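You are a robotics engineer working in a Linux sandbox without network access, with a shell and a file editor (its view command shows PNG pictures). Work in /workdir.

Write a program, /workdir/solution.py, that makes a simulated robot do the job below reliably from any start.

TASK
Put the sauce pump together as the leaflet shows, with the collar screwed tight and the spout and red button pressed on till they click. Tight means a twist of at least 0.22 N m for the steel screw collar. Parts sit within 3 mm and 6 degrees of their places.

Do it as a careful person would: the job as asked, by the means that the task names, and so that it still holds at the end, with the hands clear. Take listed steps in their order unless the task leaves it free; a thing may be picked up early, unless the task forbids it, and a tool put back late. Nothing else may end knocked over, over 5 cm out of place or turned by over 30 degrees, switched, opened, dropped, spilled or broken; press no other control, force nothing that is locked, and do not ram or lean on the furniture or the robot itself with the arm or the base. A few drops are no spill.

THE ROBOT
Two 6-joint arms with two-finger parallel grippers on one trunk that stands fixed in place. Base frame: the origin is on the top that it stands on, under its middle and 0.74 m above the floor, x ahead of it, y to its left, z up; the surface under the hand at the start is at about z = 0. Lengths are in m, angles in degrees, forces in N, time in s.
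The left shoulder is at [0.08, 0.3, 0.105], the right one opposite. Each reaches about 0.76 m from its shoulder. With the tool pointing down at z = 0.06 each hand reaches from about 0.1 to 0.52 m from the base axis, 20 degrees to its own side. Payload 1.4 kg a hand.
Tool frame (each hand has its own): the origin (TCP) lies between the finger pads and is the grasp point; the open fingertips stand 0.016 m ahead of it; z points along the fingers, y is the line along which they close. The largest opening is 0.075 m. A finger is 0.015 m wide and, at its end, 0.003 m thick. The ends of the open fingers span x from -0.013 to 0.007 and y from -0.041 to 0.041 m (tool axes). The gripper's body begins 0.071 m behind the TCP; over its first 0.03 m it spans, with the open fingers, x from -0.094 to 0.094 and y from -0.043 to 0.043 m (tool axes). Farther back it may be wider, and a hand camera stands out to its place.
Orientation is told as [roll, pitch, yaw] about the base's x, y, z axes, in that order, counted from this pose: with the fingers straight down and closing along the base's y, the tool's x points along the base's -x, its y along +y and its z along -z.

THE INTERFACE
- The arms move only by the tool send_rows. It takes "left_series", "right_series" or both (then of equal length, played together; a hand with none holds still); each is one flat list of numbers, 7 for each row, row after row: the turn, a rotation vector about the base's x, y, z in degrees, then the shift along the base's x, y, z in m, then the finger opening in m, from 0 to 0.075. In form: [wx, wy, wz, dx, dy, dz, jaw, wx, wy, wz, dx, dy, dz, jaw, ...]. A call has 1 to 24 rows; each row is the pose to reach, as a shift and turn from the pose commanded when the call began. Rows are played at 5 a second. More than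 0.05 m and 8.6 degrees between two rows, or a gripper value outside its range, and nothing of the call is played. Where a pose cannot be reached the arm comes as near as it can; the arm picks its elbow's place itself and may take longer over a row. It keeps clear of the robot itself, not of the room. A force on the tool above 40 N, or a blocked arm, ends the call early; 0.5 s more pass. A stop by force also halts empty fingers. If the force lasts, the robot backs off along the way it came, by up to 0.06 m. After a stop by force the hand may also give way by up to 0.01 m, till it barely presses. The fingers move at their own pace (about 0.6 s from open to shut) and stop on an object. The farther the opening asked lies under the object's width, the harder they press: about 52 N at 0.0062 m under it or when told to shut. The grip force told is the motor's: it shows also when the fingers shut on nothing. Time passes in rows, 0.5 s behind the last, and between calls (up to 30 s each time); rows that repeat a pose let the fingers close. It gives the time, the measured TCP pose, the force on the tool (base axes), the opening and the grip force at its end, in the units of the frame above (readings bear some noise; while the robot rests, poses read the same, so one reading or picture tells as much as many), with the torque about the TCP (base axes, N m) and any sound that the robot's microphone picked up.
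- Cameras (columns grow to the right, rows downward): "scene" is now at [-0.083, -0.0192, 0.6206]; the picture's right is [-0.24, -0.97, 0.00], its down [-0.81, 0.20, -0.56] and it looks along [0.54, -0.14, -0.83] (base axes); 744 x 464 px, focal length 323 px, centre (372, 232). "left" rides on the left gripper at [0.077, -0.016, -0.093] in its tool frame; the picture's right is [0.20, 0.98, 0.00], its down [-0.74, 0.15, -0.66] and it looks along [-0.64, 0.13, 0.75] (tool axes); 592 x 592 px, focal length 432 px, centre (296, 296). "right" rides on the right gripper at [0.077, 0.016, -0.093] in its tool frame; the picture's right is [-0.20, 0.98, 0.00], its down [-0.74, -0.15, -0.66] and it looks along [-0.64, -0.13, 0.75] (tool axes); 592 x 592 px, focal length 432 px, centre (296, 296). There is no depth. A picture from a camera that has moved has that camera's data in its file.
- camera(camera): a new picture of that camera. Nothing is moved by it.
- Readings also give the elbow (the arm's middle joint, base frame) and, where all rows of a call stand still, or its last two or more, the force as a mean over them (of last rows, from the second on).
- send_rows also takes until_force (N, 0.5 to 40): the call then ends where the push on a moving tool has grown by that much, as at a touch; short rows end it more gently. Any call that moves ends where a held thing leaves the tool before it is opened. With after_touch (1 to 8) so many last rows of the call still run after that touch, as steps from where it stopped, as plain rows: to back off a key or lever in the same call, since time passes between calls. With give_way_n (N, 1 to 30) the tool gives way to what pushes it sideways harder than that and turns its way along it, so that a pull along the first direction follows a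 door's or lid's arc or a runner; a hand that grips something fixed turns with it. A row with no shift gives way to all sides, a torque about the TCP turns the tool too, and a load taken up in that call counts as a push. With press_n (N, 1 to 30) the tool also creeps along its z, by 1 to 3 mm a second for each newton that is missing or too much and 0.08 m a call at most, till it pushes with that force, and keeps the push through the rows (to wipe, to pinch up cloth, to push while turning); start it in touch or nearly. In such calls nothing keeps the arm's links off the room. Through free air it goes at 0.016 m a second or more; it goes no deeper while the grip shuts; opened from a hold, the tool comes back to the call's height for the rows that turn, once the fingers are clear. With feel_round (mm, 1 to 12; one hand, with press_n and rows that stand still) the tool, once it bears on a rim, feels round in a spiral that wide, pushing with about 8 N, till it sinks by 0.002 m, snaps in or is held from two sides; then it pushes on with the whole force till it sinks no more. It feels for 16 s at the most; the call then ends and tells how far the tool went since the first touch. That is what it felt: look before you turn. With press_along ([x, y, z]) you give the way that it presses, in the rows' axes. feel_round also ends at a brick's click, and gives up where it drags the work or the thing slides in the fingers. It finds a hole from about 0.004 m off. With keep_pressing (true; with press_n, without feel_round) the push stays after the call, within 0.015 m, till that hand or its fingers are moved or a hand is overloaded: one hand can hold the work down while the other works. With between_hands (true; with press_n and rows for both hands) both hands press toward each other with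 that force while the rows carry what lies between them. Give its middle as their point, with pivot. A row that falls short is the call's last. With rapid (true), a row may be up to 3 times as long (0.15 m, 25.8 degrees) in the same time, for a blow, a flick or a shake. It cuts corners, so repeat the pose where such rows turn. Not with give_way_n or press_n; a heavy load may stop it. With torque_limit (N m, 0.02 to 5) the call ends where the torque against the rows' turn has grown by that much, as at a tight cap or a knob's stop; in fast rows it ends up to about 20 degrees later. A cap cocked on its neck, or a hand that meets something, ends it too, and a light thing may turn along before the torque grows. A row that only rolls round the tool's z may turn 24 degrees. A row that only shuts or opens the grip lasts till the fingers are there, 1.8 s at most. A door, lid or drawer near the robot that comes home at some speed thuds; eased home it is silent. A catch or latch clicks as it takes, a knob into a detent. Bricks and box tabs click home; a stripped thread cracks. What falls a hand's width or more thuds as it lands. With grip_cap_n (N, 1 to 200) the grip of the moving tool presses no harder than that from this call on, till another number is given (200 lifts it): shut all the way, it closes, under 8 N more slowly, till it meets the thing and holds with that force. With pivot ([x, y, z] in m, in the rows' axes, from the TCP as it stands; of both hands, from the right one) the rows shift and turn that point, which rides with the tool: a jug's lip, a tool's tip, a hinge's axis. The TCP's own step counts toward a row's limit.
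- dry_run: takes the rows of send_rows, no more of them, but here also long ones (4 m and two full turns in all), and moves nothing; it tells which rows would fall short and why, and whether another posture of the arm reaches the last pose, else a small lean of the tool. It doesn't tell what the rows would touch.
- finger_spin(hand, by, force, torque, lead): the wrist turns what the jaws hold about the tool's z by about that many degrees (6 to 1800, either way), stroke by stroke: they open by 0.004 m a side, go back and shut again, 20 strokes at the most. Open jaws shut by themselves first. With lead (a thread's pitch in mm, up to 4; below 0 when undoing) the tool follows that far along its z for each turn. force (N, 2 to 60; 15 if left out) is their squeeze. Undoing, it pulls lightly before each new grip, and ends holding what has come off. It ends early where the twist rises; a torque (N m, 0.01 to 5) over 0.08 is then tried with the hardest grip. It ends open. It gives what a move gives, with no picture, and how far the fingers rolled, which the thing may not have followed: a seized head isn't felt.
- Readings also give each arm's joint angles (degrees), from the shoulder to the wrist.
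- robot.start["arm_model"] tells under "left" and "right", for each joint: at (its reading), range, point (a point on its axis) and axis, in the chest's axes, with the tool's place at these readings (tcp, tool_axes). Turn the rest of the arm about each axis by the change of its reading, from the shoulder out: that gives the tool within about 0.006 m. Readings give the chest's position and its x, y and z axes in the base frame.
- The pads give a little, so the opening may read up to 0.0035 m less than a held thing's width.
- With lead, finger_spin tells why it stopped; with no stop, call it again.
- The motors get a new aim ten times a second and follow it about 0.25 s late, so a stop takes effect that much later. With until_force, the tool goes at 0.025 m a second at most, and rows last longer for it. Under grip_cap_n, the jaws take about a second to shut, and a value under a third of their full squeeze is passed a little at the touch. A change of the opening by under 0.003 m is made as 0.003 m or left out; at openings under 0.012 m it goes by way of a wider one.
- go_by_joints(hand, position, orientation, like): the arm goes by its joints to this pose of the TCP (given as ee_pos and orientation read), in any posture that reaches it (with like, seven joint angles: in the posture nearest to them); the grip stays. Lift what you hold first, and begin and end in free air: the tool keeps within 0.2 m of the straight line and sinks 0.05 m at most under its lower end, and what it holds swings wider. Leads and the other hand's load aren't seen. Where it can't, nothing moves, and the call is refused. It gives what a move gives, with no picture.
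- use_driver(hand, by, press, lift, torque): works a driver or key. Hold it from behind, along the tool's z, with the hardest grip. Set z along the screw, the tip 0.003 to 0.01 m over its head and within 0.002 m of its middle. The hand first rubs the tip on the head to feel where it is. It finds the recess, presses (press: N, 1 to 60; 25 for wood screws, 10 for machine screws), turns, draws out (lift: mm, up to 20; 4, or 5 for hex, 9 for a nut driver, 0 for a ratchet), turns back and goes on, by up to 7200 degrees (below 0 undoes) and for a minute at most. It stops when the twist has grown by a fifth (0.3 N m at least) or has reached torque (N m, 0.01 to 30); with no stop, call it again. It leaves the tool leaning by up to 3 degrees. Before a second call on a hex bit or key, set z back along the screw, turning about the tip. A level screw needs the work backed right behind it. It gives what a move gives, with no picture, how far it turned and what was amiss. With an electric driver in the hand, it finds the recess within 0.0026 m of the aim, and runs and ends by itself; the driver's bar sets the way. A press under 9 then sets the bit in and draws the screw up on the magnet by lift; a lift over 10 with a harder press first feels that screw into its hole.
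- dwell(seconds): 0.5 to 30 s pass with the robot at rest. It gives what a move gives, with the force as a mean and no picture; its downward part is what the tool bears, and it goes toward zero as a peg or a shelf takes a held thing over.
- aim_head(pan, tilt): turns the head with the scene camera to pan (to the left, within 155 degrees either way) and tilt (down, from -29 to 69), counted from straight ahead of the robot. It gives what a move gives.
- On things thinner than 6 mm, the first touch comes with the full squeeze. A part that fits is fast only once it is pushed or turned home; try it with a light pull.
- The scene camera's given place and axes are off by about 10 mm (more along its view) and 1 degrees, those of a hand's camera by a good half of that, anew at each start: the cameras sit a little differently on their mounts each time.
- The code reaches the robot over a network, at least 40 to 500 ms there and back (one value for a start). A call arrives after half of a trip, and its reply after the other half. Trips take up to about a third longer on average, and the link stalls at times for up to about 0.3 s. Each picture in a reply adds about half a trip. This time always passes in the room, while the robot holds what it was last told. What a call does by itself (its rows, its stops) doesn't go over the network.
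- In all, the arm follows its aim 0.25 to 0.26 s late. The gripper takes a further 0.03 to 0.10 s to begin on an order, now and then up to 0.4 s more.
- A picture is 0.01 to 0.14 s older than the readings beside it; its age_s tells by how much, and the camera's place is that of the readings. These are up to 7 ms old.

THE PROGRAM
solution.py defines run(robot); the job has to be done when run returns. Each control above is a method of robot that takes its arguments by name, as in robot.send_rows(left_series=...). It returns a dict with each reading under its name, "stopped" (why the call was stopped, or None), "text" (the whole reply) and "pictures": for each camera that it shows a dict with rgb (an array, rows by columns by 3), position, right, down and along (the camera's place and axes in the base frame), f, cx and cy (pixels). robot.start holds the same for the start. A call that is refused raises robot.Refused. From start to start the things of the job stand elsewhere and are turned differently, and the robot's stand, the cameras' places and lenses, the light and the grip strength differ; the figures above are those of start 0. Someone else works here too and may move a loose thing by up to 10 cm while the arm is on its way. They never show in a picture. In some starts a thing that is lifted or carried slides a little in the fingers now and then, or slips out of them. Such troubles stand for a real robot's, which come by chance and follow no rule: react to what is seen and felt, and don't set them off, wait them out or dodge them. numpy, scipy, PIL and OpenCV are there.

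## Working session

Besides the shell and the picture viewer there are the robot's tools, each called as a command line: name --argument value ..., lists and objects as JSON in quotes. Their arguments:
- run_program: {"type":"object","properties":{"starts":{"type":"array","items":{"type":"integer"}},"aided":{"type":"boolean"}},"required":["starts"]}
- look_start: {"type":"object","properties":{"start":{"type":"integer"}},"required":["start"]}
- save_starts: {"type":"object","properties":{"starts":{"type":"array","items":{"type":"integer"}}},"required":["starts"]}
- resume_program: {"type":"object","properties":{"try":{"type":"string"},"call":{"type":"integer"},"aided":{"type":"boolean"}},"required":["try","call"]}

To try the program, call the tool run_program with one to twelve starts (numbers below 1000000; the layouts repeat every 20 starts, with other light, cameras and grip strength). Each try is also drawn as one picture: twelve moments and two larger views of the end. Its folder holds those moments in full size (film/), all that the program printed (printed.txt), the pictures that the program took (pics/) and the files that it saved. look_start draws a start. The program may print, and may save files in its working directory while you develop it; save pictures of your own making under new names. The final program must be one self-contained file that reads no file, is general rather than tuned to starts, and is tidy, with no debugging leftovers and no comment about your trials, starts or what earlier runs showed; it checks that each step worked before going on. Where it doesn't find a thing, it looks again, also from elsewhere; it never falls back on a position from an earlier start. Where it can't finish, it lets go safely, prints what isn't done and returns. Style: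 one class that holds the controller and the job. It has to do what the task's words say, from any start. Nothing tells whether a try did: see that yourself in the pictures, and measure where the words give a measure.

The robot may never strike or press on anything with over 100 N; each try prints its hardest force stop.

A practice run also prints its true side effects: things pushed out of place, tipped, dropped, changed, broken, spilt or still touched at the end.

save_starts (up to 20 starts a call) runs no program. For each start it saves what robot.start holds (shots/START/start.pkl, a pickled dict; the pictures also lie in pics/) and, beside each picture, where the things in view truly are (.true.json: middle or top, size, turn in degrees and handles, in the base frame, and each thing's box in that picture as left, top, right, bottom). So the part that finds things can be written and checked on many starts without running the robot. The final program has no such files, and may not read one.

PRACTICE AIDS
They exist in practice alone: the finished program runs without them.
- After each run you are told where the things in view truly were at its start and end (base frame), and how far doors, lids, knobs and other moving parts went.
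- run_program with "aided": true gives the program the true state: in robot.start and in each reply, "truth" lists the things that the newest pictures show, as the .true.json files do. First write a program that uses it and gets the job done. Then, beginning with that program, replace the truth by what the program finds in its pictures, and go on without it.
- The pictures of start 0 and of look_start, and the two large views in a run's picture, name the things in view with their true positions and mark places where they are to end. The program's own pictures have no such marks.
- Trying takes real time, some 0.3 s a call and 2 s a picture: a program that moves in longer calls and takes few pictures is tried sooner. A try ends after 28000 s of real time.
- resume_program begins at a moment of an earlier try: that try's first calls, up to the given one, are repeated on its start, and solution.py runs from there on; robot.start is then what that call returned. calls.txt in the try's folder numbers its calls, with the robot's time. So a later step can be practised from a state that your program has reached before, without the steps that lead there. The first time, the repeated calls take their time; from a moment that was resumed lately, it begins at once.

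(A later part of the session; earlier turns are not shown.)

```bash
cd /workdir && cat src/b_vision.py
```

```text
# ------------------------------------------------------------------------------------------- pictures

def told_pose(picture):
    axes = np.array([picture["right"], picture["down"], picture["along"]]).T
    return pose(picture["position"], Rotation.from_matrix(axes).as_matrix())


def new_view(camera, picture):
    """A picture ready for use. Its cover holds the depth at which the robot's arms hide the room."""
    rgb = np.asarray(picture["rgb"], np.float32)
    return SimpleNamespace(camera=camera, rgb=rgb, told=told_pose(picture), focal=picture["f"], layers={},
                           centre=np.array([picture["cx"], picture["cy"]]) - 0.5,
                           cover=np.full(rgb.shape[:2], 9, np.float32))


def layer(make):
    """Keep what a function makes of a view with that view."""
    def kept(view, *arguments):
        if (make, arguments) not in view.layers:
            view.layers[make, arguments] = make(view, *arguments)
        return view.layers[make, arguments]
    return kept


def blur(image, sigma):
    return cv2.GaussianBlur(image, (0, 0), sigma)


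def disc(radius):
    return cv2.getStructuringElement(cv2.MORPH_ELLIPSE, (2 * int(radius) + 1,) * 2)


def rounded(value):
    """The nearest power of the root of two, so that like sizes share their tables."""
    return 2 ** (np.round(2 * np.log2(value)) / 2)


def slopes(image):
    return [np.atleast_3d(cv2.Sobel(image, cv2.CV_32F, *order)) / 8 for order in ((1, 0), (0, 1))]


def sample(image, spots):
    flat = spots.astype(np.float32).reshape(-1, spots.shape[-2], 2)
    values = cv2.remap(image, flat, None, cv2.INTER_LINEAR, borderMode=cv2.BORDER_REPLICATE)
    return values.reshape(spots.shape[:-1] + values.shape[2:])


def pixels(view, points):
    """Where points, given in the camera's frame, show in the picture."""
    return view.centre + view.focal * points[..., :2] / np.maximum(points[..., 2:], 0.001)


def in_sight(view, points):
    spots = pixels(view, points)
    inside = ((spots > 4) & (spots < 2 * view.centre - 4)).all(-1) & (points[..., 2] > 0.02)
    spots = np.where(inside[..., None], np.round(spots), 0).astype(int)
    return inside & (points[..., 2] < view.cover[spots[..., 1], spots[..., 0]])


def zoom(view, frame):
    """Pixels for each mm at a thing, given in the camera's frame."""
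    return rounded(view.focal / max(norm(frame[:3, 3]), 0.08) / 1000)


@layer
def tone(view):
    return blur(16 * np.sqrt(view.rgb + 4), 0.7)


@layer
def coils(view, scale):
    """Near 1 where strong edges lie close together, as on the spring."""
    busy = ramp(np.hypot(*slopes(tone(view))).mean(2), 3, 10)
    busy = cv2.morphologyEx(busy, cv2.MORPH_CLOSE, disc(1 + 2.5 * scale))
    return cv2.morphologyEx(busy, cv2.MORPH_OPEN, disc(1 + 6 * scale))


@layer
def edge_image(view, spring, scale):
    return blur(coils(view, scale), 0.5 + scale)[..., None] * np.float32(100 + 100 * scale) if spring else tone(view)


@layer
def grain(view, spring, scale, sigma):
    """The edges' direction as cosine and sine of the double angle, fading where there is no clear edge."""
    across, down = slopes(blur(edge_image(view, spring, scale), sigma / 2))
    field = np.stack([(across ** 2 - down ** 2).sum(2), 2 * (across * down).sum(2)], 2)
    field /= (across ** 2 + down ** 2).sum(2, keepdims=True) + np.float32(40 / max(sigma, 1))
    return blur(field, sigma)


@layer
def colours(view):
    """How well each pixel suits each of the things' colours, from 0 to 1."""
    red, green, blue = cv2.split(blur(view.rgb, 0.6))
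    top = np.maximum(np.maximum(red, green), blue)
    out = {"red": ramp((red - np.maximum(green, blue)) / (red + 20), 0.15, 0.35),
           "green": ramp((green - (red + blue) / 2) / (green + 20), 0.07, 0.14),
           "blue": ramp((blue - red) / (blue + 20), 0.27, 0.45),
           "black": ramp(top / np.percentile(top, 70), 0.56, 0.4)}
    out["pale"] = 1 - np.maximum.reduce(list(out.values()))
    out["steel"] = 1 - np.maximum(np.maximum(out["red"], out["blue"]), (out["black"] + out["green"]) / 2)
    return {name: image.astype(np.float32) for name, image in out.items()}


COLOUR = {"board": "green", "leaflet": "pale", "jar": "steel", "lid": "black", "barrel": "pale", "rest": "pale",
          "ball": "steel", "spring": "steel", "piston": "blue", "collar": "steel", "spout": "black", "button": "red"}


@layer
def suits(view, name, scale):
    return colours(view)[COLOUR[name]] * (coils(view, scale) if name == "spring" else 1)


def cover_hull(view, points, margin):
    """Note that the convex body round these points, given in the camera's frame, hides what is behind it."""
    if points[:, 2].min() > 0.005:
        hull = cv2.convexHull(np.clip(pixels(view, points), -9000, 9000).round().astype(np.int32))
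        mask = cv2.fillConvexPoly(np.zeros(view.cover.shape, np.uint8), hull, 1)
        cv2.polylines(mask, [hull], True, 1, 1 + 2 * int(margin))
        view.cover[(mask > 0) & (view.cover > points[:, 2].mean())] = points[:, 2].mean()


def cover_beads(view, centres, radii):
    for centre, spot, radius in zip(centres, pixels(view, centres), radii):
        if centre[2] > radius + 0.02 and np.abs(spot).max() < 3000:
            mask = np.zeros(view.cover.shape, np.uint8)
            cv2.circle(mask, spot.round().astype(int), int(2 + view.focal * radius / centre[2]), 1, -1)
            view.cover[(mask > 0) & (view.cover > centre[2])] = centre[2]


# ------------------------------------------------------------------------------------------- outlines

def hidden(name, eye, points):
    """Which points the thing hides from the eye, all given in the thing's frame."""
    out = np.zeros(len(points), bool)
    for piece in SHAPES[name] if name != "ball" else ():
        start = within(piece, points)
        ray = within(piece, eye) - start + 1e-9
        low = np.array([-piece.a - piece.radius, -piece.b - piece.radius, piece.low]) + 0.0003
        high = np.array([piece.a + piece.radius, piece.b + piece.radius, piece.high]) - 0.0003
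        ends = np.array([low - start, high - start]) / ray
        enter, leave = np.maximum(ends.min(0).max(1), 0), np.minimum(ends.max(0).min(1), 1)
        hit = np.flatnonzero(leave > enter)
        if len(hit):
            inside = start[hit, :2] + np.linspace(enter[hit], leave[hit], 9)[..., None] * ray[hit, :2]
            out[hit] |= (norm(np.maximum(np.abs(inside) - (piece.a, piece.b), 0), axis=2) < piece.radius - 0.0003).any(0)
    return out


def outline(name, eye, step):
    """Points on the edges and contours of a thing that an eye sees, and the directions of the lines there."""
    if name == "ball":
        round_about = rim(0.008, 0, 0, step)[1]
        ray = unit(eye - middle(name))
        axes = np.array([unit(np.cross(ray, Z)), np.cross(ray, unit(np.cross(ray, Z)))])
        return middle(name) + 0.008 * round_about @ axes, np.cross(ray, round_about @ axes)
    points, lines = [], []
    for piece in SHAPES[name]:
        here, along = [], []
        rims = [(piece.radius, piece.high), (piece.bore, piece.high), (piece.radius, piece.low)]
        for radius, height in rims[:3 if piece.high - piece.low > 0.0015 else 2]:
            if radius:
                ring, normals = rim(radius, piece.a, piece.b, step)
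                here.append(at_height(ring, height))
                along.append(at_height(normals[:, ::-1] * (-1, 1), 0))
        heights = np.linspace(piece.low, piece.high, 2 * int((piece.high - piece.low) / step) + 1)[1::2]
        for corner, side in product(set(product((piece.a, -piece.a), (piece.b, -piece.b))), (1, -1)):
            ray = within(piece, eye)[:2] - corner
            angle = np.arctan2(ray[1], ray[0]) + side * np.arccos(min(piece.radius / norm(ray), 1))
            normal = np.array([np.cos(angle), np.sin(angle)])
            if (normal * corner >= 0).all():
                here.append(np.c_[np.tile(corner + piece.radius * normal, (len(heights), 1)), heights])
                along.append(np.tile(Z, (len(heights), 1)))
        points.append(without(piece, np.vstack(here)))
        lines.append(without(piece, np.vstack(along)) - without(piece, np.zeros(3)))
    points, lines = np.vstack(points), np.vstack(lines)
    shown = ~hidden(name, eye, points)
    if name == "spring":  # only its silhouette counts
        facing = (points - middle(name)) * (eye - points)
        shown &= (facing[:, :2].sum(1) < 1e-6) | (facing[:, 2] < 0)
    return points[shown], lines[shown]


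def unhidden(view, seen, name, points):
    """Which points of a thing show, with all things' poses given in the camera's frame."""
    points = carry(seen[name], points)
    shown, ray = in_sight(view, points), unit(carry(seen[name], middle(name)))
    for other, frame in seen.items():
        near = norm(np.cross(carry(frame, middle(other)), ray)) < size(other) + 1.5 * size(name)
        if near and other not in (name, "board"):
            back = inv(frame)
            shown &= ~hidden(other, back[:3, 3], carry(back, points))
    return shown


def traced(view, seen, name):
    """A thing's visible outline: the points in its own frame, their pixels, and the normals in the picture."""
    frame = seen[name]
    spacing = (2.5 if view.camera == "scene" else 4) * (3 if name in ("board", "leaflet") else 1)
    points, lines = outline(name, inv(frame)[:3, 3], spacing / zoom(view, frame) / 1000)
    shown = unhidden(view, seen, name, points)
    points, lines = points[shown], lines[shown]
    spots = pixels(view, carry(frame, points))
    along = unit(pixels(view, carry(frame, points + lines * 1e-4)) - spots)
    return points, spots, along[:, ::-1] * (1, -1)


def agreement(field, spots, normals):
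    """How well the picture's edges run along an outline at each of its points, from -1 to 1."""
    doubled = np.c_[normals[:, 0] ** 2 - normals[:, 1] ** 2, 2 * normals[:, 0] * normals[:, 1]]
    return (sample(field, spots) * doubled).sum(-1)


def nearest_edges(image, spots, normals, reach):
    """For each outline point, the offset along its normal to the best edge within reach, and its strength."""
    steps = np.arange(-reach - 2, reach + 3)
    across = spots[:, None] + steps[:, None] * normals[:, None]
    profile = sum(np.atleast_3d(sample(image, across + side * normals[:, None, ::-1] * (1, -1))) for side in (-1.5, 0, 1.5))
    slope = norm(profile[:, 2:] - profile[:, :-2], axis=2) / 6
    before, here, after = slope[:, :-2], slope[:, 1:-1], slope[:, 2:]
    peak = (here >= before) & (here > after)
    offset = steps[2:-2] + peak * (before - after) / np.minimum(before - 2 * here + after, -1e-6) / 2
    best = np.arange(len(spots)), (peak * here / (here + 8) * np.exp(-1.4 * (offset / reach) ** 2)).argmax(1)
    return offset[best], (here * peak)[best]


def misfit_colour(view, seen, name, frames):
    """The share of a thing's visible surface that has the wrong colour, for each pose in the camera's frame."""
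    points = core(name)
    points = points[unhidden(view, seen, name, points)]
    if not len(points):
        return 0
    return 1 - sample(suits(view, name, zoom(view, seen[name])), pixels(view, carry(frames, points))).mean(-1)


def evidence(view, seen, name, frames, blurred_by):
    """How much speaks for a thing standing at each of several nearby poses, given in the camera's frame."""
    points, _, normals = traced(view, seen, name)
    if len(points) < 6:
        return np.zeros(len(frames))
    scale = zoom(view, seen[name])
    field = grain(view, name == "spring", scale if name == "spring" else 0, rounded(max(blurred_by * scale, 0.8)))
    fit = agreement(field, pixels(view, carry(frames, points)), normals).mean(-1)
    par = 0.2 if COLOUR[name] in ("pale", "steel", "green") else -0.05
    return len(points) * (fit - par - 0.7 * misfit_colour(view, seen, name, frames))


def support(view, seen, name):
    """The share of a thing's visible outline that lies on edges of the picture, and the number of its points."""
    _, spots, normals = traced(view, seen, name)
    if len(spots) < 6:
        return 0, 0
    scale = zoom(view, seen[name])
    source = (True, scale) if name == "spring" else (False, 0)
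    slack = 1 + scale * (1 if name == "spring" else 0.25)
    offset, strength = nearest_edges(edge_image(view, *source), spots, normals, int(slack + 1.5))
    along = agreement(grain(view, *source, 1), spots + offset[:, None] * normals, normals)
    share = (ramp(np.abs(offset), slack + 0.5, slack - 0.5) * ramp(strength, 1, 3) * ramp(along, 0, 0.2)).mean()
    return share * (1 - ramp(misfit_colour(view, seen, name, seen[name]), 0.25, 0.9)), len(spots)


def adjust(layout, spreads, names, reaches, start):
    """Fit unknowns of the given spreads so that the named things' outlines fall on the pictures' edges.

    layout turns stacks of trial values, keyed like spreads, into views with the things' poses in their cameras' frames.
    """
    spread = np.concatenate(list(spreads.values()))
    cuts = np.cumsum([len(values) for values in spreads.values()])[:-1]
    state = np.concatenate([start.get(key, 0 * values) for key, values in spreads.items()]) / np.maximum(spread, 1e-9)
    probes = np.eye(len(spread) + 1)[:, 1:] / 1000
    for reach in reaches:
        rows = [np.zeros((0, len(spread) + 2))]
        for view, stacks in layout(dict(zip(spreads, np.split((state + probes) * spread, cuts, 1)))):
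            stacks = {name: np.broadcast_to(frames, (len(probes), 4, 4)) for name, frames in stacks.items()}
            seen = {name: frames[0] for name, frames in stacks.items()}
            for name in names:
                points, spots, normals = traced(view, seen, name)
                if len(points):
                    image = edge_image(view, name == "spring", zoom(view, seen[name]) if name == "spring" else 0)
                    near = max(2, reach // 2) if view.camera == "scene" else reach
                    moved = ((pixels(view, carry(stacks[name][1:], points)) - spots) * normals).sum(-1).T * 1000
                    offset, strength = nearest_edges(image, spots, normals, near)
                    scatter = max(near / 4, 0.6) * (3 if name == "spring" else 1)
                    rows.append(np.c_[moved / scatter, offset / scatter, strength])
        rows, change = np.vstack(rows), np.zeros(len(spread))
        slope, offset, strength = rows[:, :-2], rows[:, -2], rows[:, -1]
        for softness in (4, 2, 1.5, 1.5, 1.5):
            weight = strength / (strength + 6) / (1 + ((offset - slope @ change) / softness) ** 2) ** 2 / 3
            change = np.linalg.solve(slope.T @ (slope * weight[:, None]) + np.eye(len(spread)), slope.T @ (weight * offset) - state)
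        state += change
    return dict(zip(spreads, np.split(state * spread, cuts)))


def finger_misfit(view, mount, opening, spots):
    """The distance in pixels from these spots to the fingers' outline, as a camera on this mount sees it."""
    gaps = []
    for finger in pixels(view, carry(inv(mount), finger_corners(opening)[:, :-1].reshape(-1, 3))).reshape(2, -1, 4, 2):
        for corners in np.concatenate([finger[:-1], finger[1:]], 1):
            hull = corners[cv2.convexHull(corners.astype(np.float32), returnPoints=False)[:, 0]]
            normals = unit(np.roll(hull, -1, 0) - hull)[:, ::-1] * (1, -1)
            gaps.append((spots @ normals.T - (normals * hull).sum(1)).max(1))
    return np.min(gaps, 0)


def find_mount(view, told, opening):
    """Where a hand camera truly sits on its tool, from the outline of the dark fingers on a light ground."""
    light = blur(view.rgb.max(2), 0.6)
    level = cv2.threshold(light.astype(np.uint8), 0, 1, cv2.THRESH_OTSU)[0]
    labels = cv2.connectedComponents(cv2.morphologyEx(np.uint8(light < level), cv2.MORPH_OPEN, disc(2)))[1]
    fingers = np.isin(labels, labels[-150:-30]) & (labels > 0)
    spots = np.vstack(cv2.findContours(np.uint8(fingers), cv2.RETR_LIST, cv2.CHAIN_APPROX_NONE)[0])[::3, 0].astype(float)
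    spots = spots[((spots > (5, 120)) & (spots < 2 * view.centre - (5, 120))).all(1)]
    normals = unit(sample(np.dstack(slopes(light)), spots))
    offset, strength = nearest_edges(light, spots, normals, 3)
    spots = (spots + offset[:, None] * normals)[strength > 8]
    spread, state = np.array([0.005] * 3 + [0.4] * 3), np.zeros(6)
    for scatter in (30, 15, 8, 4, 2, 1):
        def residuals(trial):
            gap = finger_misfit(view, nudged(told, trial * spread), opening, spots) / scatter
            return np.r_[0.6 * gap / np.sqrt(1 + gap ** 2), trial]
        state = least_squares(residuals, state, max_nfev=8).x
    return nudged(told, state * spread), np.mean(np.abs(residuals(state)[:-6]) < 0.4)


def on_level(view, eye, spots, height):
    """Where the rays through these pixels meet a level plane."""
    rays = at_height((spots - view.centre) / view.focal, 1) @ eye[:3, :3].T
    return eye[:3, 3] + rays * ((height - eye[2, 3]) / rays[:, 2:])


def square(step, count):
    """Level shifts of up to so many steps each way."""
    steps = step * np.arange(-count, count + 1)
    return at_height(np.array(list(product(steps, steps))), 0)


def attitudes(name, board, place, fineness):
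    """The ways in which a thing may rest near a place: upright, lying, or tipped over the board's edge."""
    upright = spin(Z, np.arange(0, PERIOD.get(name, 1), fineness))
    depth, outward = board_edge(board, place)
    floors = {BOARD_TOP * (depth + slack > 0) for slack in (-0.015, 0.015)}
    turns = [(turn, floor) for turn in upright for floor in floors]
    if name in SLENDER:
        lying = spin(Z, np.arange(0, 360, fineness)) @ spin(Y, {"barrel": 87.7, "spring": 90, "piston": 95.3}[name])
        turns += [(turn, floor) for turn in lying for floor in floors]
    if -size(name) - 0.02 < depth < 0.02:
        tips = {"jar": (9,), "lid": (9,), "spout": (16,), "collar": (21,), "button": (30,)}.get(name, (30, 42, 54, 66))
        turns += [(spin(np.cross(Z, outward), tip) @ turn, 0) for turn in upright for tip in tips if name not in ("ball", "rest")]
    return [laid(name, pose(turn=turn), floor) for turn, floor in turns]


def can_rest(name, frame, things):
    """Whether a thing could stay in this pose: borne by the board or the table, and inside nothing else."""
    points = carry(frame, np.vstack(skin(name)))
    depth = board_edge(things["board"], carry(frame, middle(name)))[0]
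    sunk = (floor_under(things["board"], points, 0.005) - points[:, 2]).max() + SHAPES[name][0].low
    borne = depth > -0.012 if lowest(name, frame) > BOARD_TOP / 2 else depth < 0.004 and sunk < 0.005
    clear = min(norm((points - arm_foot(hand))[:, :2], axis=1).min() for hand in SIDE) > 0.055
    behind = within(SHAPES["leaflet"][0], carry(inv(things["leaflet"]) @ frame, middle(name)))
    clear &= behind[2] > 0 or abs(behind[1]) > SHAPES["leaflet"][0].b
    return borne and clear and all(distance(other, carry(inv(things[other]), points)).min() > -0.008
                                   for other in things if other not in (name, "board"))


def unexplained(view, seen):
    """Which pixels show neither the arms, nor a known thing, nor the board's green edge."""
    mask, green = np.uint8(view.cover < 1), cv2.dilate(np.uint8(colours(view)["green"] > 0.5), disc(2))
    for name, frame in seen.items():
        for points in skin(name):
            points = carry(frame, points)
            if (points[:, 2] > 0.02).any():
                spots = np.clip(pixels(view, points), -9000, 9000).round().astype(np.int32)
                if name == "board":
                    for ring in np.split(spots, 2):
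                        mask |= cv2.polylines(0 * green, [cv2.convexHull(ring)], True, 1, 3) & green
                else:
                    cv2.fillConvexPoly(mask, cv2.convexHull(spots), 1)
    return cv2.dilate(mask, disc(3)) == 0
```

```bash
cd /workdir && cat src/d_see.py
```

```text
    # ---- seeing

    def look(self, camera):
        view = new_view(camera, self.robot.camera(camera=camera)["pictures"][camera])
        view.joints = {hand: self.joints(hand) for hand in SIDE}
        view.openings = {hand: self.reading[hand + "_width"] for hand in SIDE}
        view.play = np.zeros(6)
        view.n = getattr(self.robot, 'n', 0)  # dev
        self.cover(view)
        return view

    def eye(self, view, steps):
        """The true pose of a view's camera, with trial steps of the calibration and of this view alone."""
        still = np.zeros(6)
        if view.camera == "scene":
            return view.told @ nudged(self.mount["scene"], steps.get("scene", still))
        tool = self.arm(view.camera, view.joints[view.camera], steps.get(view.camera, 0))[0]
        return nudged(tool, view.play + steps.get(id(view), still)) @ self.mount[view.camera]

    def cover(self, view):
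        """Mark where the arms are in the way."""
        view.cover[:] = 9
        back = inv(self.eye(view, {}))
        for hand in SIDE:
            tool, ends = self.arm(hand, view.joints[hand])
            for finger in carry(back @ tool, finger_corners(view.openings[hand]).reshape(-1, 3)).reshape(2, -1, 4, 3):
                for corners in np.concatenate([finger[:-1], finger[1:]], 1):
                    cover_hull(view, corners, 3 if hand == view.camera else 4)
            if hand == view.camera:
                view.cover[-100:] = 0
            else:
                for frame, beads_here in ((tool, body_beads(hand)), (np.eye(4), link_beads(ends))):
                    cover_beads(view, carry(back @ frame, beads_here[:, :3]), np.minimum(beads_here[:, 3] + 0.003, 0.045))

    def moved(self, steps):
        """The things' poses after these steps. What is loose stays on its ground, what is built goes with the pump."""
        frames = dict(self.things)
        for name in frames.keys() & steps.keys():
            frames[name] = nudged(frames[name], steps[name], middle(name))
            if name not in self.built:
                frames[name] = laid(name, frames[name], lowest(name, self.things[name]))
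        if "pump" in steps:
            shift = nudged(self.things["jar"], steps["pump"], NECK) @ inv(self.things["jar"])
            frames.update({name: shift @ frames[name] for name in self.built})
        return frames

    def regripped(self, steps):
        """The held part's pose in the tool frame after these steps."""
        return nudged(self.load.grip, steps.get(self.load.name, np.zeros(6)), inv(self.load.grip)[:3, 3])

    def seen(self, view, steps=None):
        """The poses of all things in the frame of a view's camera."""
        steps = steps or {}
        frames = self.moved(steps)
        if self.load:
            hand = self.load.hand
            frames[self.load.name] = self.arm(hand, view.joints[hand], steps.get(hand, 0))[0] @ self.regripped(steps)
        back = inv(self.eye(view, steps))
        return {name: back @ frame for name, frame in frames.items()}

    def freedom(self, name, shift=0.01):
        """How far a thing's pose may be off, in place and turn."""
        if self.load and name == self.load.name:
            return np.array([0.004, 0.001, 0.004, 1.5, 4, 1.5]) * ((1, 1, 1, 4, 1, 4) if name == "spout" else 1)
        if name in self.built:
            return np.array([0.0003, 0.0003, 0.0005, 0.3, 0.3, 0.3]) * (name != "jar")
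        tip = 10 * (2 < slant(self.things[name]) < 80)
        return np.array([shift, shift, 0, tip, tip, 10])

    def estimate(self, views, names, reaches, more, start):
        """The steps that fit the named things, and any more unknowns, to the views."""
        spreads = {**{name: self.freedom(name) for name in names}, **more}
        return adjust(lambda trial: [(view, self.seen(view, trial)) for view in views], spreads, names, reaches, start)

    def fit(self, views, names, reaches, more=None, starts=({},)):
        """Fit from each of the starts, and take over the result that the views bear out best."""
        results = [self.estimate(views, names, reaches, more or {}, start) for start in starts]
        steps = max(results, key=lambda result: self.shows(views, names, result)[0] if len(results) > 1 else 0)
        self.things = self.moved(steps)
        self.mount["scene"] = nudged(self.mount["scene"], steps.get("scene", np.zeros(6)))
        self.trim = {hand: self.trim[hand] + steps.get(hand, 0) for hand in SIDE}
        if self.load:
            self.load.grip = self.regripped(steps)
        for view in views:
            view.play = view.play + steps.get(id(view), 0)

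    def shows(self, views, names, steps=None):
        """The share of these things' outlines that the views bear out, and the number of points looked at."""
        shares, counts = np.array([support(view, self.seen(view, steps), name) for view in views for name in names]).T
        return shares @ counts / max(counts.sum(), 1), counts.sum()

    def likely_places(self, name, view, count):
        """Where on and round the board a view has unexplained edges with a thing's colour."""
        places = np.array(list(product(np.arange(-0.25, 0.25, 0.005), np.arange(-0.5, 0.5, 0.005), [BOARD_TOP])))
        places = carry(self.things["board"], places) + middle(name)
        points = carry(inv(self.eye(view, {})), places)
        shown = in_sight(view, points) & (places[:, 0] > 0.08) & (np.abs(places[:, 1]) < 0.56)
        if shown.any():
            scale = zoom(view, pose(np.median(points[shown], 0)))
            free = unexplained(view, self.seen(view)) + np.float32(0.15)
            busy = ramp(norm(np.dstack(slopes(tone(view) - blur(tone(view), 4))), axis=2), 3, 9)
            cue = blur(busy * free, 4 * scale) * suits(view, name, scale) * free
            width = {"jar": 35, "lid": 25, "barrel": 14}.get(name, 9)
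            score = sample(blur(cue, width * scale), pixels(view, points)[None])[0] * shown
            for _ in range(count):
                if score.max() > 0.02:
                    yield places[score.argmax()]
                    score *= norm(places - places[score.argmax()], axis=1) > 0.025 + size(name) / 3

    def guesses(self, name, view, near):
        """Poses in which a thing may rest, near a pose or wherever a view suggests, the likeliest first."""
        step = 0.0015 + 0.043 * size(name)
        shifts, best = pose(square(step, 12 if name in ("barrel", "piston") else 8)), {}
        seen, eye = self.seen(view), self.eye(view, {})
        count = {"collar": 16, "jar": 3, "lid": 3, "button": 3}.get(name, 7)
        for index, place in enumerate(self.likely_places(name, view, count) if near is None else [carry(near, middle(name))]):
            for attitude in attitudes(name, self.things["board"], place, np.degrees(2 * step / size(name))):
                centre, ray = carry(attitude, middle(name)), place - eye[:3, 3]
                base = pose(place + ray * (centre - place)[2] / ray[2] - centre) @ attitude
                score = evidence(view, {**seen, name: inv(eye) @ base}, name, inv(eye) @ shifts @ base, 640 * step)
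                kind = index, lowest(name, attitude) > 0.006, slant(attitude) // 12, slant(attitude) > 80 and bearing(attitude[:3, 2]) // 120
                if score.max() > best.get(kind, (-np.inf,))[0]:
                    best[kind] = score.max(), shifts[score.argmax()] @ base
        ranked = [frame for _, frame in sorted(best.values(), key=lambda guess: -guess[0])]
        return (frame for frame in [near] * (near is not None) + ranked if self.credible(name, frame))

    def credible(self, name, frame):
        """Whether a thing can rest in this pose, and hasn't been looked for there in vain."""
        centre = carry(frame, middle(name))
        return can_rest(name, frame, self.things) and all(norm(centre - place) > 0.02 for place in self.refuted.get(name, ()))

    def refute(self, name, frame):
        """Note that a thing isn't to be had where it was taken to be."""
        self.things.pop(name, None)
        self.refuted.setdefault(name, []).append(carry(frame, middle(name)))

    def find(self, name, views, near=None, least=10):
        """Search the first view for a thing and check the guesses in all views. Tells how clearly it shows, or 0."""
        self.things.pop(name, None)
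        results = [(0, None)]
        for guess in list(islice(self.guesses(name, views[0], near), 8)):
            self.things[name] = guess
            self.fit(views, [name], (12, 8, 4, 3))
            share, count = self.shows(views, [name])
            frame = self.things.pop(name)
            if share > 0.45 and self.credible(name, frame):
                results.append((count * (share - 0.35) * (1.1 if slant(frame) < 1 else 1) * (3 if name == "ball" else 1), frame))
        weight, frame = max(results, key=lambda result: result[0])
        self.note = round(weight)  # dev
        self.say('find', name, views[0].camera, round(weight), frame is not None and frame[:3, 3] * 1000)  # dev
        if weight < least:
            return 0
        self.things[name] = frame
        if name == "jar":
            self.label_vote = 0
            self.read_label(views)
        return weight

    def read_label(self, views):
        """Turn the jar's pose round if these and earlier views have its label on the other side."""
        patch = np.array(list(product(np.linspace(-0.03, 0.03, 9), [-0.0505], np.linspace(0.05, 0.07, 5))))
        vote = self.label_vote
        for view, side in product(views, (1, -1)):
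            seen, points = self.seen(view), patch * (1, side, 1)
            facing = max(-side * unit(inv(seen["jar"])[:3, 3] - points[22])[1] - 0.1, 0)
            red = sample(colours(view)["red"], pixels(view, carry(seen["jar"], points))[None])[0]
            vote += side * facing * ((red - 0.2) * unhidden(view, seen, "jar", points)).mean()
        if vote < 0:
            self.things["jar"] = self.things["jar"] @ turned(Z, 180)
        self.label_vote = abs(vote)

    def find_board(self, view):
        """The board, whose known size also corrects the scene camera, and the leaflet behind it."""
        green = cv2.morphologyEx(np.uint8(colours(view)["green"] > 0.5), cv2.MORPH_OPEN, disc(2))
        _, labels, stats, _ = cv2.connectedComponentsWithStats(green)
        areas = stats[:, cv2.CC_STAT_AREA] * (np.arange(len(stats)) > 0)
        spots = np.argwhere(np.isin(labels, np.flatnonzero(areas > max(areas.max() / 10, 500))))[:, ::-1]
        if not len(spots):
            return False
        centre, _, angle = cv2.minAreaRect(on_level(view, view.told, spots, BOARD_TOP)[:, :2].astype(np.float32))
        self.things["board"] = pose((*centre, 0), spin(Z, wrapped(angle, 90)))
        self.fit([view], ["board"], (20, 12, 6, 4), {"scene": SCENE_SPREAD})
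        seen, back, trials = self.seen(view), inv(self.eye(view, {})), []
        for side, yaw in product((-0.2, 0, 0.2), range(-12, 13, 3)):
            base = pose(self.things["board"][:3, 3] + (0.18, side, 0), spin(Z, yaw))
            frames = pose(square(0.006, 17)) @ base
            score = evidence(view, {**seen, "leaflet": back @ base}, "leaflet", back @ frames, 4)
            trials.append((score.max(), frames[score.argmax()]))
        self.things["leaflet"] = max(trials, key=lambda trial: trial[0])[1]
        self.fit([view], ["board", "leaflet"], (10, 6, 4), {"scene": SCENE_SPREAD})
        return self.shows([view], ["board"])[0] > 0.4

    def search(self, views, names, spreads, blurred_by, count=500):
        """Search at random, ever more finely, for the steps under which the views show the named things."""
        spread = np.concatenate(list(spreads.values()))
        cuts = np.cumsum([len(values) for values in spreads.values()])[:-1]
        best = np.zeros((1, len(spread)))
        for width, softness in ((1, 1), (0.5, 0.75), (0.3, 0.55), (0.15, 0.35), (0.08, 0.2)):
            trials = np.vstack([best, self.chance.choice(best, count) + width * self.chance.normal(size=(count, len(spread)))])
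            steps, score = dict(zip(spreads, np.split(trials * spread, cuts, 1))), -(trials ** 2).sum(1) / 4
            for view in views:
                stacks = {name: np.broadcast_to(frames, (len(trials), 4, 4)) for name, frames in self.seen(view, steps).items()}
                seen = {name: frames[0] for name, frames in stacks.items()}
                score += sum(evidence(view, seen, name, stacks[name], softness * blurred_by) * (1 + 2 * (name in LANDMARKS))
                             for name in names)
            best = trials[np.argsort(-score)[:15]]
        return dict(zip(spreads, np.split(best[0] * spread, cuts)))

    def rough_trim(self, views):
        """Search for an arm's joint offsets: steps under which its views show the known things, or None."""
        hand, names = views[0].camera, list(self.things)
        spread = ARM_SPREAD + np.r_[1, np.zeros(5), 0.01, 0.01, 0]
        spreads = {hand: spread} | dict.fromkeys(names, np.zeros(6)) | {id(view): PLAY_SPREAD for view in views}
        for _ in range(4):
            steps = self.estimate(views, names, (16, 12, 8, 5, 4), spreads, self.search(views, names, {hand: spread}, 14, 1500))
            self.note += [round(min(self.shows([view], names, steps)[0] for view in views), 2)]  # dev
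            if min(self.shows([view], names, steps)[0] for view in views) > 0.4:
                return {key: step for key, step in steps.items() if key not in names}
        return None

    def register(self, view):
        """Correct what is known of a hand's pose, for the posture that it has now, by the things in its view."""
        names, spreads = [name for name in self.things if name != "spring"], {view.camera: DRIFT_SPREAD}
        things, starts = self.things, ({}, self.search([view], names, spreads, 6))
        self.fit([view], names, (10, 7, 5, 3), {name: self.freedom(name) / 10 for name in names} | spreads, starts)
        self.things = things

    def find_pump(self, views, shift, turn):
        """Search the first view for the pump, which may have been shifted and turned by about so much."""
        spreads = {"pump": np.array([shift, shift, 0, 0, 0, turn])}
        starts = {}, *(self.search(views[:1], self.built, spreads, 8 + 200 * shift, 2000) for _ in range(3))
        self.fit(views, self.built, (12, 8, 5, 3), spreads, starts)

    def fit_pump(self, views, names, more=None):
        """Fit the pump, the named parts and the hands' poses to close views. Tells how well the pump shows in them."""
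        spreads = {view.camera: DRIFT_SPREAD / 2 for view in views} | dict.fromkeys(LANDMARKS, PLAY_SPREAD)
        self.fit(views, [*names, *self.built, *LANDMARKS], (6, 4, 3, 3, 2), spreads | {"pump": PUMP_SPREAD} | (more or {}))
        return self.shows(views, self.built)[0]

    def review(self, views):
        """Find anew what the views don't show in its known place; the first is searched. Tells whether a thing moved."""
        before = dict(self.things)
        if self.built and self.missed(views[0], self.built):
            self.find_pump(views, 0.055, 20)
            share, count = self.shows(views, self.built)
            self.say('pump missed', round(share, 2), count, (self.things['jar'] - before['jar'])[:3, 3] * 1000)  # dev
            if share < 0.45 or count < 80:
                self.things = dict(before)
        for name in FINDING_ORDER:
            if name in before and name not in self.built and self.missed(views[0], [name]) and not self.find(name, views):
                self.things[name] = before[name]
        if "ball" in self.things.keys() - set(self.built) and norm((before["ball"] - before.get("rest", 0))[:2, 3]) < 0.008:
            self.things["ball"] = self.things["rest"] @ inv(before["rest"]) @ before["ball"]
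        return not all(same_place(name, before[name], self.things[name]) for name in before)

    def missed(self, view, names):
        """Whether a view should show these things, and doesn't."""
        slack = {view.camera: SCENE_SPREAD / 20} if view.camera == "scene" else {}
        share, count = self.shows([view], names, self.estimate([view], names, (4, 4), slack, {}))
        return count > 12 and share < 0.35

    def calibrate(self, scene, views):
        """Fit both arms' joint offsets, the scene camera and the known things to all these views at once."""
        start = {}
        self.note = []  # dev
        for hand in SIDE:
            start.update(self.rough_trim([view for view in views if view.camera == hand]) or {})
            if hand not in start:
                return False
        spreads = {name: self.freedom(name, 0.05) for name in self.things} | {id(view): PLAY_SPREAD for view in views}
        spreads |= {"scene": SCENE_SPREAD, "left": ARM_SPREAD, "right": ARM_SPREAD}
        self.fit([scene, *views], list(self.things), (8, 6, 4, 3, 3), spreads, [start])
        self.calibrated = dict(self.trim)
        for view in (scene, *views):
            self.cover(view)
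        return True
```

```bash
cd /workdir && cat src/e_plan.py src/f_job.py
```

```text
    # ---- planning

    def hand_beads(self, hand, opening, spare=()):
        """Spheres that wrap a hand and its load, in the tool frame."""
        points = [finger_points(opening)]
        if self.load and self.load.hand == hand and self.load.name not in spare:
            points.append(carry(self.load.grip, np.vstack(skin(self.load.name))))
        heels = [beads((-0.048, y, -0.042), (-0.078, y, -0.064), 3, 0.013) for y in np.array([1, -1]) * (opening / 2 + 0.01)]
        return np.vstack([at_height(np.vstack(points), 0), body_beads(hand), *heels])

    def arm_beads(self, hand, joints, rigid):
        """Centres and radii of the spheres that wrap an arm beyond its shoulder, at each of these joint readings."""
        tools, ends = self.arm(hand, joints)
        centres = np.concatenate([carry(tools, rigid[:, :3]), link_beads(ends)[..., 7:, :3]], -2)
        return centres, np.r_[rigid[:, 3], LINK_RADII[7:]]

    def gaps(self, hand, joints, opening, spare=(), other=None):
        """At each of these joint readings, the least gap to the floor, to the things and the room, and to the robot.

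        other holds the joint readings of the other arm, which is taken as parked without them.
        """
        rigid = self.hand_beads(hand, opening, spare)
        centres, radii = self.arm_beads(hand, joints, rigid)
        floor = (centres[..., 2] - radii - floor_under(self.things["board"], centres, -0.005)).min(1)
        gap = (np.minimum(0.66 - centres[..., 0], 0.56 - centres[..., 1]) - radii).min(1)
        for name in self.things.keys() - {"board", *spare}:
            local = carry(inv(self.things[name]), centres)
            near = (norm(local - middle(name), axis=-1) < size(name) + 0.09).any(0)
            gap = np.minimum(gap, (distance(name, local[:, near], name == "jar") - radii[near]).min(1, initial=9))
        idle, few = OTHER[hand], thinned(radii)
        other = self.solve(idle, stance(idle, *PARKED)) if other is None else other
        points, sizes = self.arm_beads(idle, other, self.hand_beads(idle, OPEN))
        trunk = beads(arm_foot(idle), arm_foot(idle) + 0.2 * Z, 7, 0.082)
        robot = np.vstack([MAST, trunk, np.c_[points, sizes + 0.055][thinned(sizes)]])
        apart = (cdist(centres[:, few].reshape(-1, 3), robot[:, :3]) - robot[:, 3]).min(1)
        apart = (apart.reshape(len(centres), -1) - radii[few]).min(1)
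        own = [own_gap(rigid[thinned(rigid[:, 3])], *posture) for posture in (forward(joints), self.arm(hand, joints))]
        return np.array([floor, gap, np.min([apart, *own], 0)])

    def ease(self, hand, tools, opening, spare=(), other=None):
        """How easily the hand takes each of a stack of tool poses, from 0 for not at all to 1."""
        joints = self.solve(hand, tools)
        ease = ramp(joint_room(joints), 1, 16)
        if ease.any():
            floor, *gaps = self.gaps(hand, joints[ease > 0], opening, spare, other)
            ease[ease > 0] = np.minimum(ease[ease > 0], ramp(np.min(gaps, 0), 0.001, 0.014) * (floor > 0))
        return ease * (1 - np.nan_to_num(np.abs(joints[..., 4:]).sum(-1)) / 1500)

    def route(self, hand, goal):
        """Joint readings by way of which the arm gets to a tool pose clear of everything, or None."""
        ends = np.array([self.joints(hand), self.solve(hand, goal)])
        if joint_room(ends[1]) < 0:
            return None
        best = np.inf, None
        for posture, shares in product((PARKED, TUCKED), sorted(product((0, 0.2, 0.5, 1), repeat=2), key=sum)):
            rise = (self.solve(hand, stance(hand, *posture)) - ends) * (0, 1, 1, 1, 1, 0)
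            stops = [*(ends + rise * np.array(shares)[:, None]), ends[1]]
            way = joint_way([ends[0], *stops], 0.012)
            places = forward(way)[0][:, :3, 3]
            gaps = self.gaps(hand, way, self.opening[hand], other=self.joints(OTHER[hand]))
            need = np.minimum(gaps[:, :1] + 0.15 * norm(places - places[0], axis=1),
                              np.maximum(gaps[:, -1:], 0) + 0.15 * norm(places - places[-1], axis=1))
            lack = (np.minimum(need - 0.002, [[0.03], [0.03], [0.015]]) - gaps).max()
            if lack <= 0:
                return stops
            if lack < best[0] and (gaps > np.minimum(need - 0.01, [[0.012], [0.012], [0]])).all():
                best = lack, stops
        return best[1]

    def seats(self, name):
        """The poses that a part may have on the jar, at the height of the jar's foot."""
        return self.things["jar"] @ turned(Z, np.arange(0, 360, PERIOD.get(name, 10)))

    def seat_ease(self, hand, name, seats, held):
        """How easily the hand brings a part, held like this, down into each of these seats."""
        heights = np.stack(np.broadcast_arrays(entry(name) + HOVER, release_height(name, held)), -1)
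        tools = seats[..., None, :, :] @ pose(heights[..., None] * Z) @ held[..., None, :, :]
        return self.ease(hand, tools, gape(name), (name, *self.built[1:])).min(-1) * ~by_nozzle(held)

    def seating(self, hand, name):
        """How easily the hand seats a part, for each of its holds."""
        grid, liking = holds(name)
        if name == "ball":
            return self.seat_ease(hand, name, self.seats(name), BALL_HOLD).max() * liking
        seats = self.seats(name)[:, None, None] if name in PERIOD else self.things["jar"]
        return self.seat_ease(hand, name, seats, grid).max(0) * liking

    def handling(self, hand, name, frame, wish):
        """How easily the hand takes a part from this pose, or sets it down there, for each hold that is wished for."""
        tools, spare = frame @ holds(name)[0], (name, "rest") if name == "ball" else (name,)
        ease = np.minimum(wish, ramp(np.abs(tools[..., 2, 1]), 0.75, 0.1) * (tools[..., 2, 2] < -0.2))
        for step in (tools, tools @ BACK_OFF, LIFT @ tools):
            ease[ease > 0] = np.minimum(ease[ease > 0], self.ease(hand, step[ease > 0], gape(name), spare))
        return ease * (1 - 0.3 * ramp(norm(frame[:3, 3] - arm_foot(hand)), 0.35, 0.65))

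    def grasps(self, name, frame, wishes):
        """The ways to take a part from this pose: hand, pose and the merit of each hold, given each hand's wishes."""
        return [(hand, start, self.handling(hand, name, start, wishes[hand])) for hand, start in product(SIDE, alike(name, frame))]

    def best_grasp(self, name, grasps, worth=1, stopover=None):
        """The best hold among these ways to take a part. After failures, chance has a say in it."""
        hand, start, merits = max(grasps, key=lambda grasp: grasp[2].max())
        luck = 1 - min(0.15 * self.failures, 0.6) * self.chance.random(merits.shape)
        best = np.unravel_index((merits * luck).argmax(), merits.shape)
        return SimpleNamespace(merit=merits[best] * worth, hand=hand, start=start, hold=holds(name)[0][best], stopover=stopover)

    def stopovers(self, name, near):
        """Poses in which a part may be set down on free parts of the board, the best places first."""
        board = self.things["board"]
        places = carry(board, square(0.01, 32))
        places = places[floor_under(board, places, 0.065 if name == "jar" else 0.045) > 0]
        others = np.vstack([carry(frame, np.vstack(skin(other))) for other, frame in self.things.items()
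                            if other not in (name, "board")])
        room = cdist(places[:, :2], others[:, :2]).min(1) - {"jar": 0.07, "lid": 0.075}.get(name, 0.025)
        score = np.minimum(room, 0.02 if name == "jar" else 0.07) * 2 - norm(places[:, :2] - near, axis=1)
        for _ in range(6):
            place = places[score.argmax()]
            score[norm(places - place, axis=1) < 0.06] = -9
            for attitude in attitudes(name, board, place, 30):
                frame = pose(place - carry(attitude, middle(name)) * (1, 1, 0)) @ attitude
                level = slant(frame) < 1 or slant(frame) > 80
                if level and min(distance(name, carry(inv(frame), others))) > 0.008:
                    yield frame

    def access(self, jar):
        """How little the pump, standing in this pose, would keep the hands from the parts: 1 at best."""
        things, merits = self.things, []
        for name in things.keys() & PARTS.keys() - {"jar"}:
            self.things = {other: things[other] for other in (name, *LANDMARKS)}
            self.things |= {other: jar @ pose(PARTS[other].seat * Z) for other in list(PARTS)[:list(PARTS).index(name)]}
            merits.append(self.best_grasp(name, self.grasps(name, things[name], dict.fromkeys(SIDE, holds(name)[1]))).merit)
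        self.things = things
        return np.prod(0.3 + 0.7 * ramp(np.array(merits), 0, 0.5))

    def plan(self, name):
        """The best way to take a part: for its seat, or else for a stopover from which it can be taken for its seat."""
        frame, best = self.things[name], SimpleNamespace(merit=0)
        if name != "jar":
            seating = {hand: self.seating(hand, name) for hand in SIDE}
            best = self.best_grasp(name, self.grasps(name, frame, seating))
        if best.merit < 0.5 and name != "ball":
            taking = self.grasps(name, frame, dict.fromkeys(SIDE, holds(name)[1]))
            limit = min(0.5, 0.69 * self.best_grasp(name, taking).merit)
            for stopover in self.stopovers(name, WORK_PLACE if name == "jar" else (0.32, np.clip(frame[1, 3], -0.2, 0.2))):
                if best.merit >= limit:
                    break
                there = [(hand, start, self.handling(hand, name, stopover, merits)) for hand, start, merits in taking]
                option = self.best_grasp(name, there, 0.7, stopover)
                if option.merit > best.merit and name == "jar":
                    option.merit *= self.access(stopover)
                elif option.merit > best.merit:
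                    option.merit = min(option.merit, self.best_grasp(name, self.grasps(name, stopover, seating), 0.7).merit)
                best = max(best, option, key=lambda way: way.merit)
        if best.merit <= 0:
            self.refute(name, frame)
            raise RuntimeError(f"no hand can get at the {name}")
        return best

    # ---- skills

    def travel(self, hand, goal):
        """Bring the tool to a pose through free air."""
        self.trim[hand] = self.calibrated[hand]
        stops = self.route(hand, goal)
        if stops is None: self.goal = goal; self.mark('noway')  # dev
        if stops is None or self.play(hand, stops):
            raise RuntimeError(f"the {hand} hand finds no free way")

    def park(self, *hands):
        """Bring these hands out of the way, in whichever order is free."""
        away = [hand for hand in hands if norm((self.tool(hand) - stance(hand, *PARKED))[:3, 3]) > 0.02]
        for hand in sorted(away, key=lambda hand: self.route(hand, stance(hand, *PARKED)) is None):
            self.travel(hand, stance(hand, *PARKED))

    def withdraw(self, hand):
        """Take the open hand away from what lies between its fingers."""
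        up, back = np.array([[0.025, 0, 0.05], [0.035, 0.06, 0]])[..., None] * Z
        goals = pose(up) @ self.tool(hand) @ pose(-back)
        ease = self.ease(hand, goals, self.opening[hand], other=self.joints(OTHER[hand]))
        if ease.any():
            self.glide(hand, goals[np.minimum(ease, 0.6).argmax()], 0.012)

    def grip(self, hand, opening, force=200):
        """Open or shut the fingers where they are, with this force at the most. Tells how far apart they end."""
        self.opening[hand] = opening
        self.act("send_rows", **{hand + "_series": [0, 0, 0, 0, 0, 0, opening] * 2}, grip_cap_n=force)
        return self.reading[hand + "_width"]

    def raise_arms(self):
        """Lift both hands straight up from the table, park them, and point the head at the work place."""
        for hand in SIDE:
            place = self.tool(hand)[:3, 3]
            rising = pose(place + np.linspace(0.02, 0.11, 5)[:, None] * Z, tool_turn(0, [1, 4, 10, 16, 22]))
            self.play(hand, np.minimum(self.solve(hand, rising), JOINT_HIGH - 2))
            self.play(hand, [self.solve(hand, stance(hand, *PARKED))])
        self.act("aim_head", pan=0, tilt=55)

    def survey(self):
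        """Calibrate the arms and cameras by views from well above the table, and find the things."""
        views = []
        for hand in SIDE:
            self.mount[hand] = find_mount(self.look(hand), self.told_mount[hand], self.reading[hand + "_width"])[0]
            for swing, *numbers in SURVEY:
                self.play(hand, [self.solve(hand, stance(hand, swing - 3 * self.failures, *numbers))])
                views.append(self.look(hand))
            self.play(hand, [self.solve(hand, stance(hand, *PARKED))])
        scene = self.look("scene")
        if not (self.find_board(scene) and self.find("lid", [scene]) and self.find("jar", [scene]) and self.calibrate(scene, views)):
            self.things = {}
            raise RuntimeError("the work place isn't as expected")
        for name in FINDING_ORDER:
            self.find(name, [scene, *views])
        for name in FINDING_ORDER:
            if name not in self.things and not any(self.find(name, [view, scene], least=CLEAR) for view in views):
                self.seek(name)
        self.seek("ball")
        self.snap([scene, views[0], views[3]], 'survey')  # dev
        self.mark('survey')  # dev

    def lookouts(self):
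        """Views of the table from one place after another, each with one from the head."""
        self.park(*SIDE)
        yield [self.look("scene")]
        for hand in SIDE:
            for swing, *numbers in LOOKOUTS:
                goal = stance(hand, swing - 4 * (self.failures % 4), *numbers)
                if self.route(hand, goal) is not None:
                    self.travel(hand, goal)
                    view = self.look(hand)
                    self.register(view)
                    yield [view, self.look("scene")]
            self.park(hand)

    def seek(self, name):
        """Look for a thing till it shows clearly, or else go by its best faint sighting. Tells whether it was found."""
        if name == "ball" and "rest" in self.things and self.credible(name, pose(0.01 * Z) @ self.things["rest"]):
            self.things[name] = pose(0.01 * Z) @ self.things["rest"]
            return True
        best = 0, None
        for views in self.lookouts():
            weight = self.find(name, views, least=5)
            if weight > CLEAR:
                return True
            best = max(best, (weight, self.things.pop(name, None)), key=lambda sighting: sighting[0])
        if best[0]:
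            self.things[name] = best[1]
        else:
            self.refuted.pop(name, None)
        return name in self.things

    def confirm(self, name, hand):
        """Measure a part's pose with the hand close to it. Tells whether the part and all else are as planned for."""
        view, scene, planned = self.look(hand), self.look("scene"), self.things[name]
        if self.review([scene]):
            return False
        self.register(view)
        starts = {}, self.search([view], [name], {name: self.freedom(name) / 3}, 3)
        self.fit([view], [name], (8, 5, 3, 3), {hand: DRIFT_SPREAD / 4}, starts)
        fitted, share = self.things[name], self.shows([view], [name])[0]
        self.say('seen', round(share, 2), (fitted - planned)[:3, 3] * 1000, (self.trim[hand] - self.calibrated[hand]) * np.r_[[1] * 6, [1000] * 3])  # dev
        self.snap([view], 'take_' + name)  # dev
        if share < 0.6:
            found = self.find(name, [view, scene], fitted)
            if found and not same_place(name, fitted, self.things[name]):
                return False
            if not found and share < 0.38:
                self.refute(name, planned)
                self.find(name, [view, scene], least=CLEAR)
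                return False
            self.things[name] = fitted
        return same_place(name, planned, fitted, 2.5)
```

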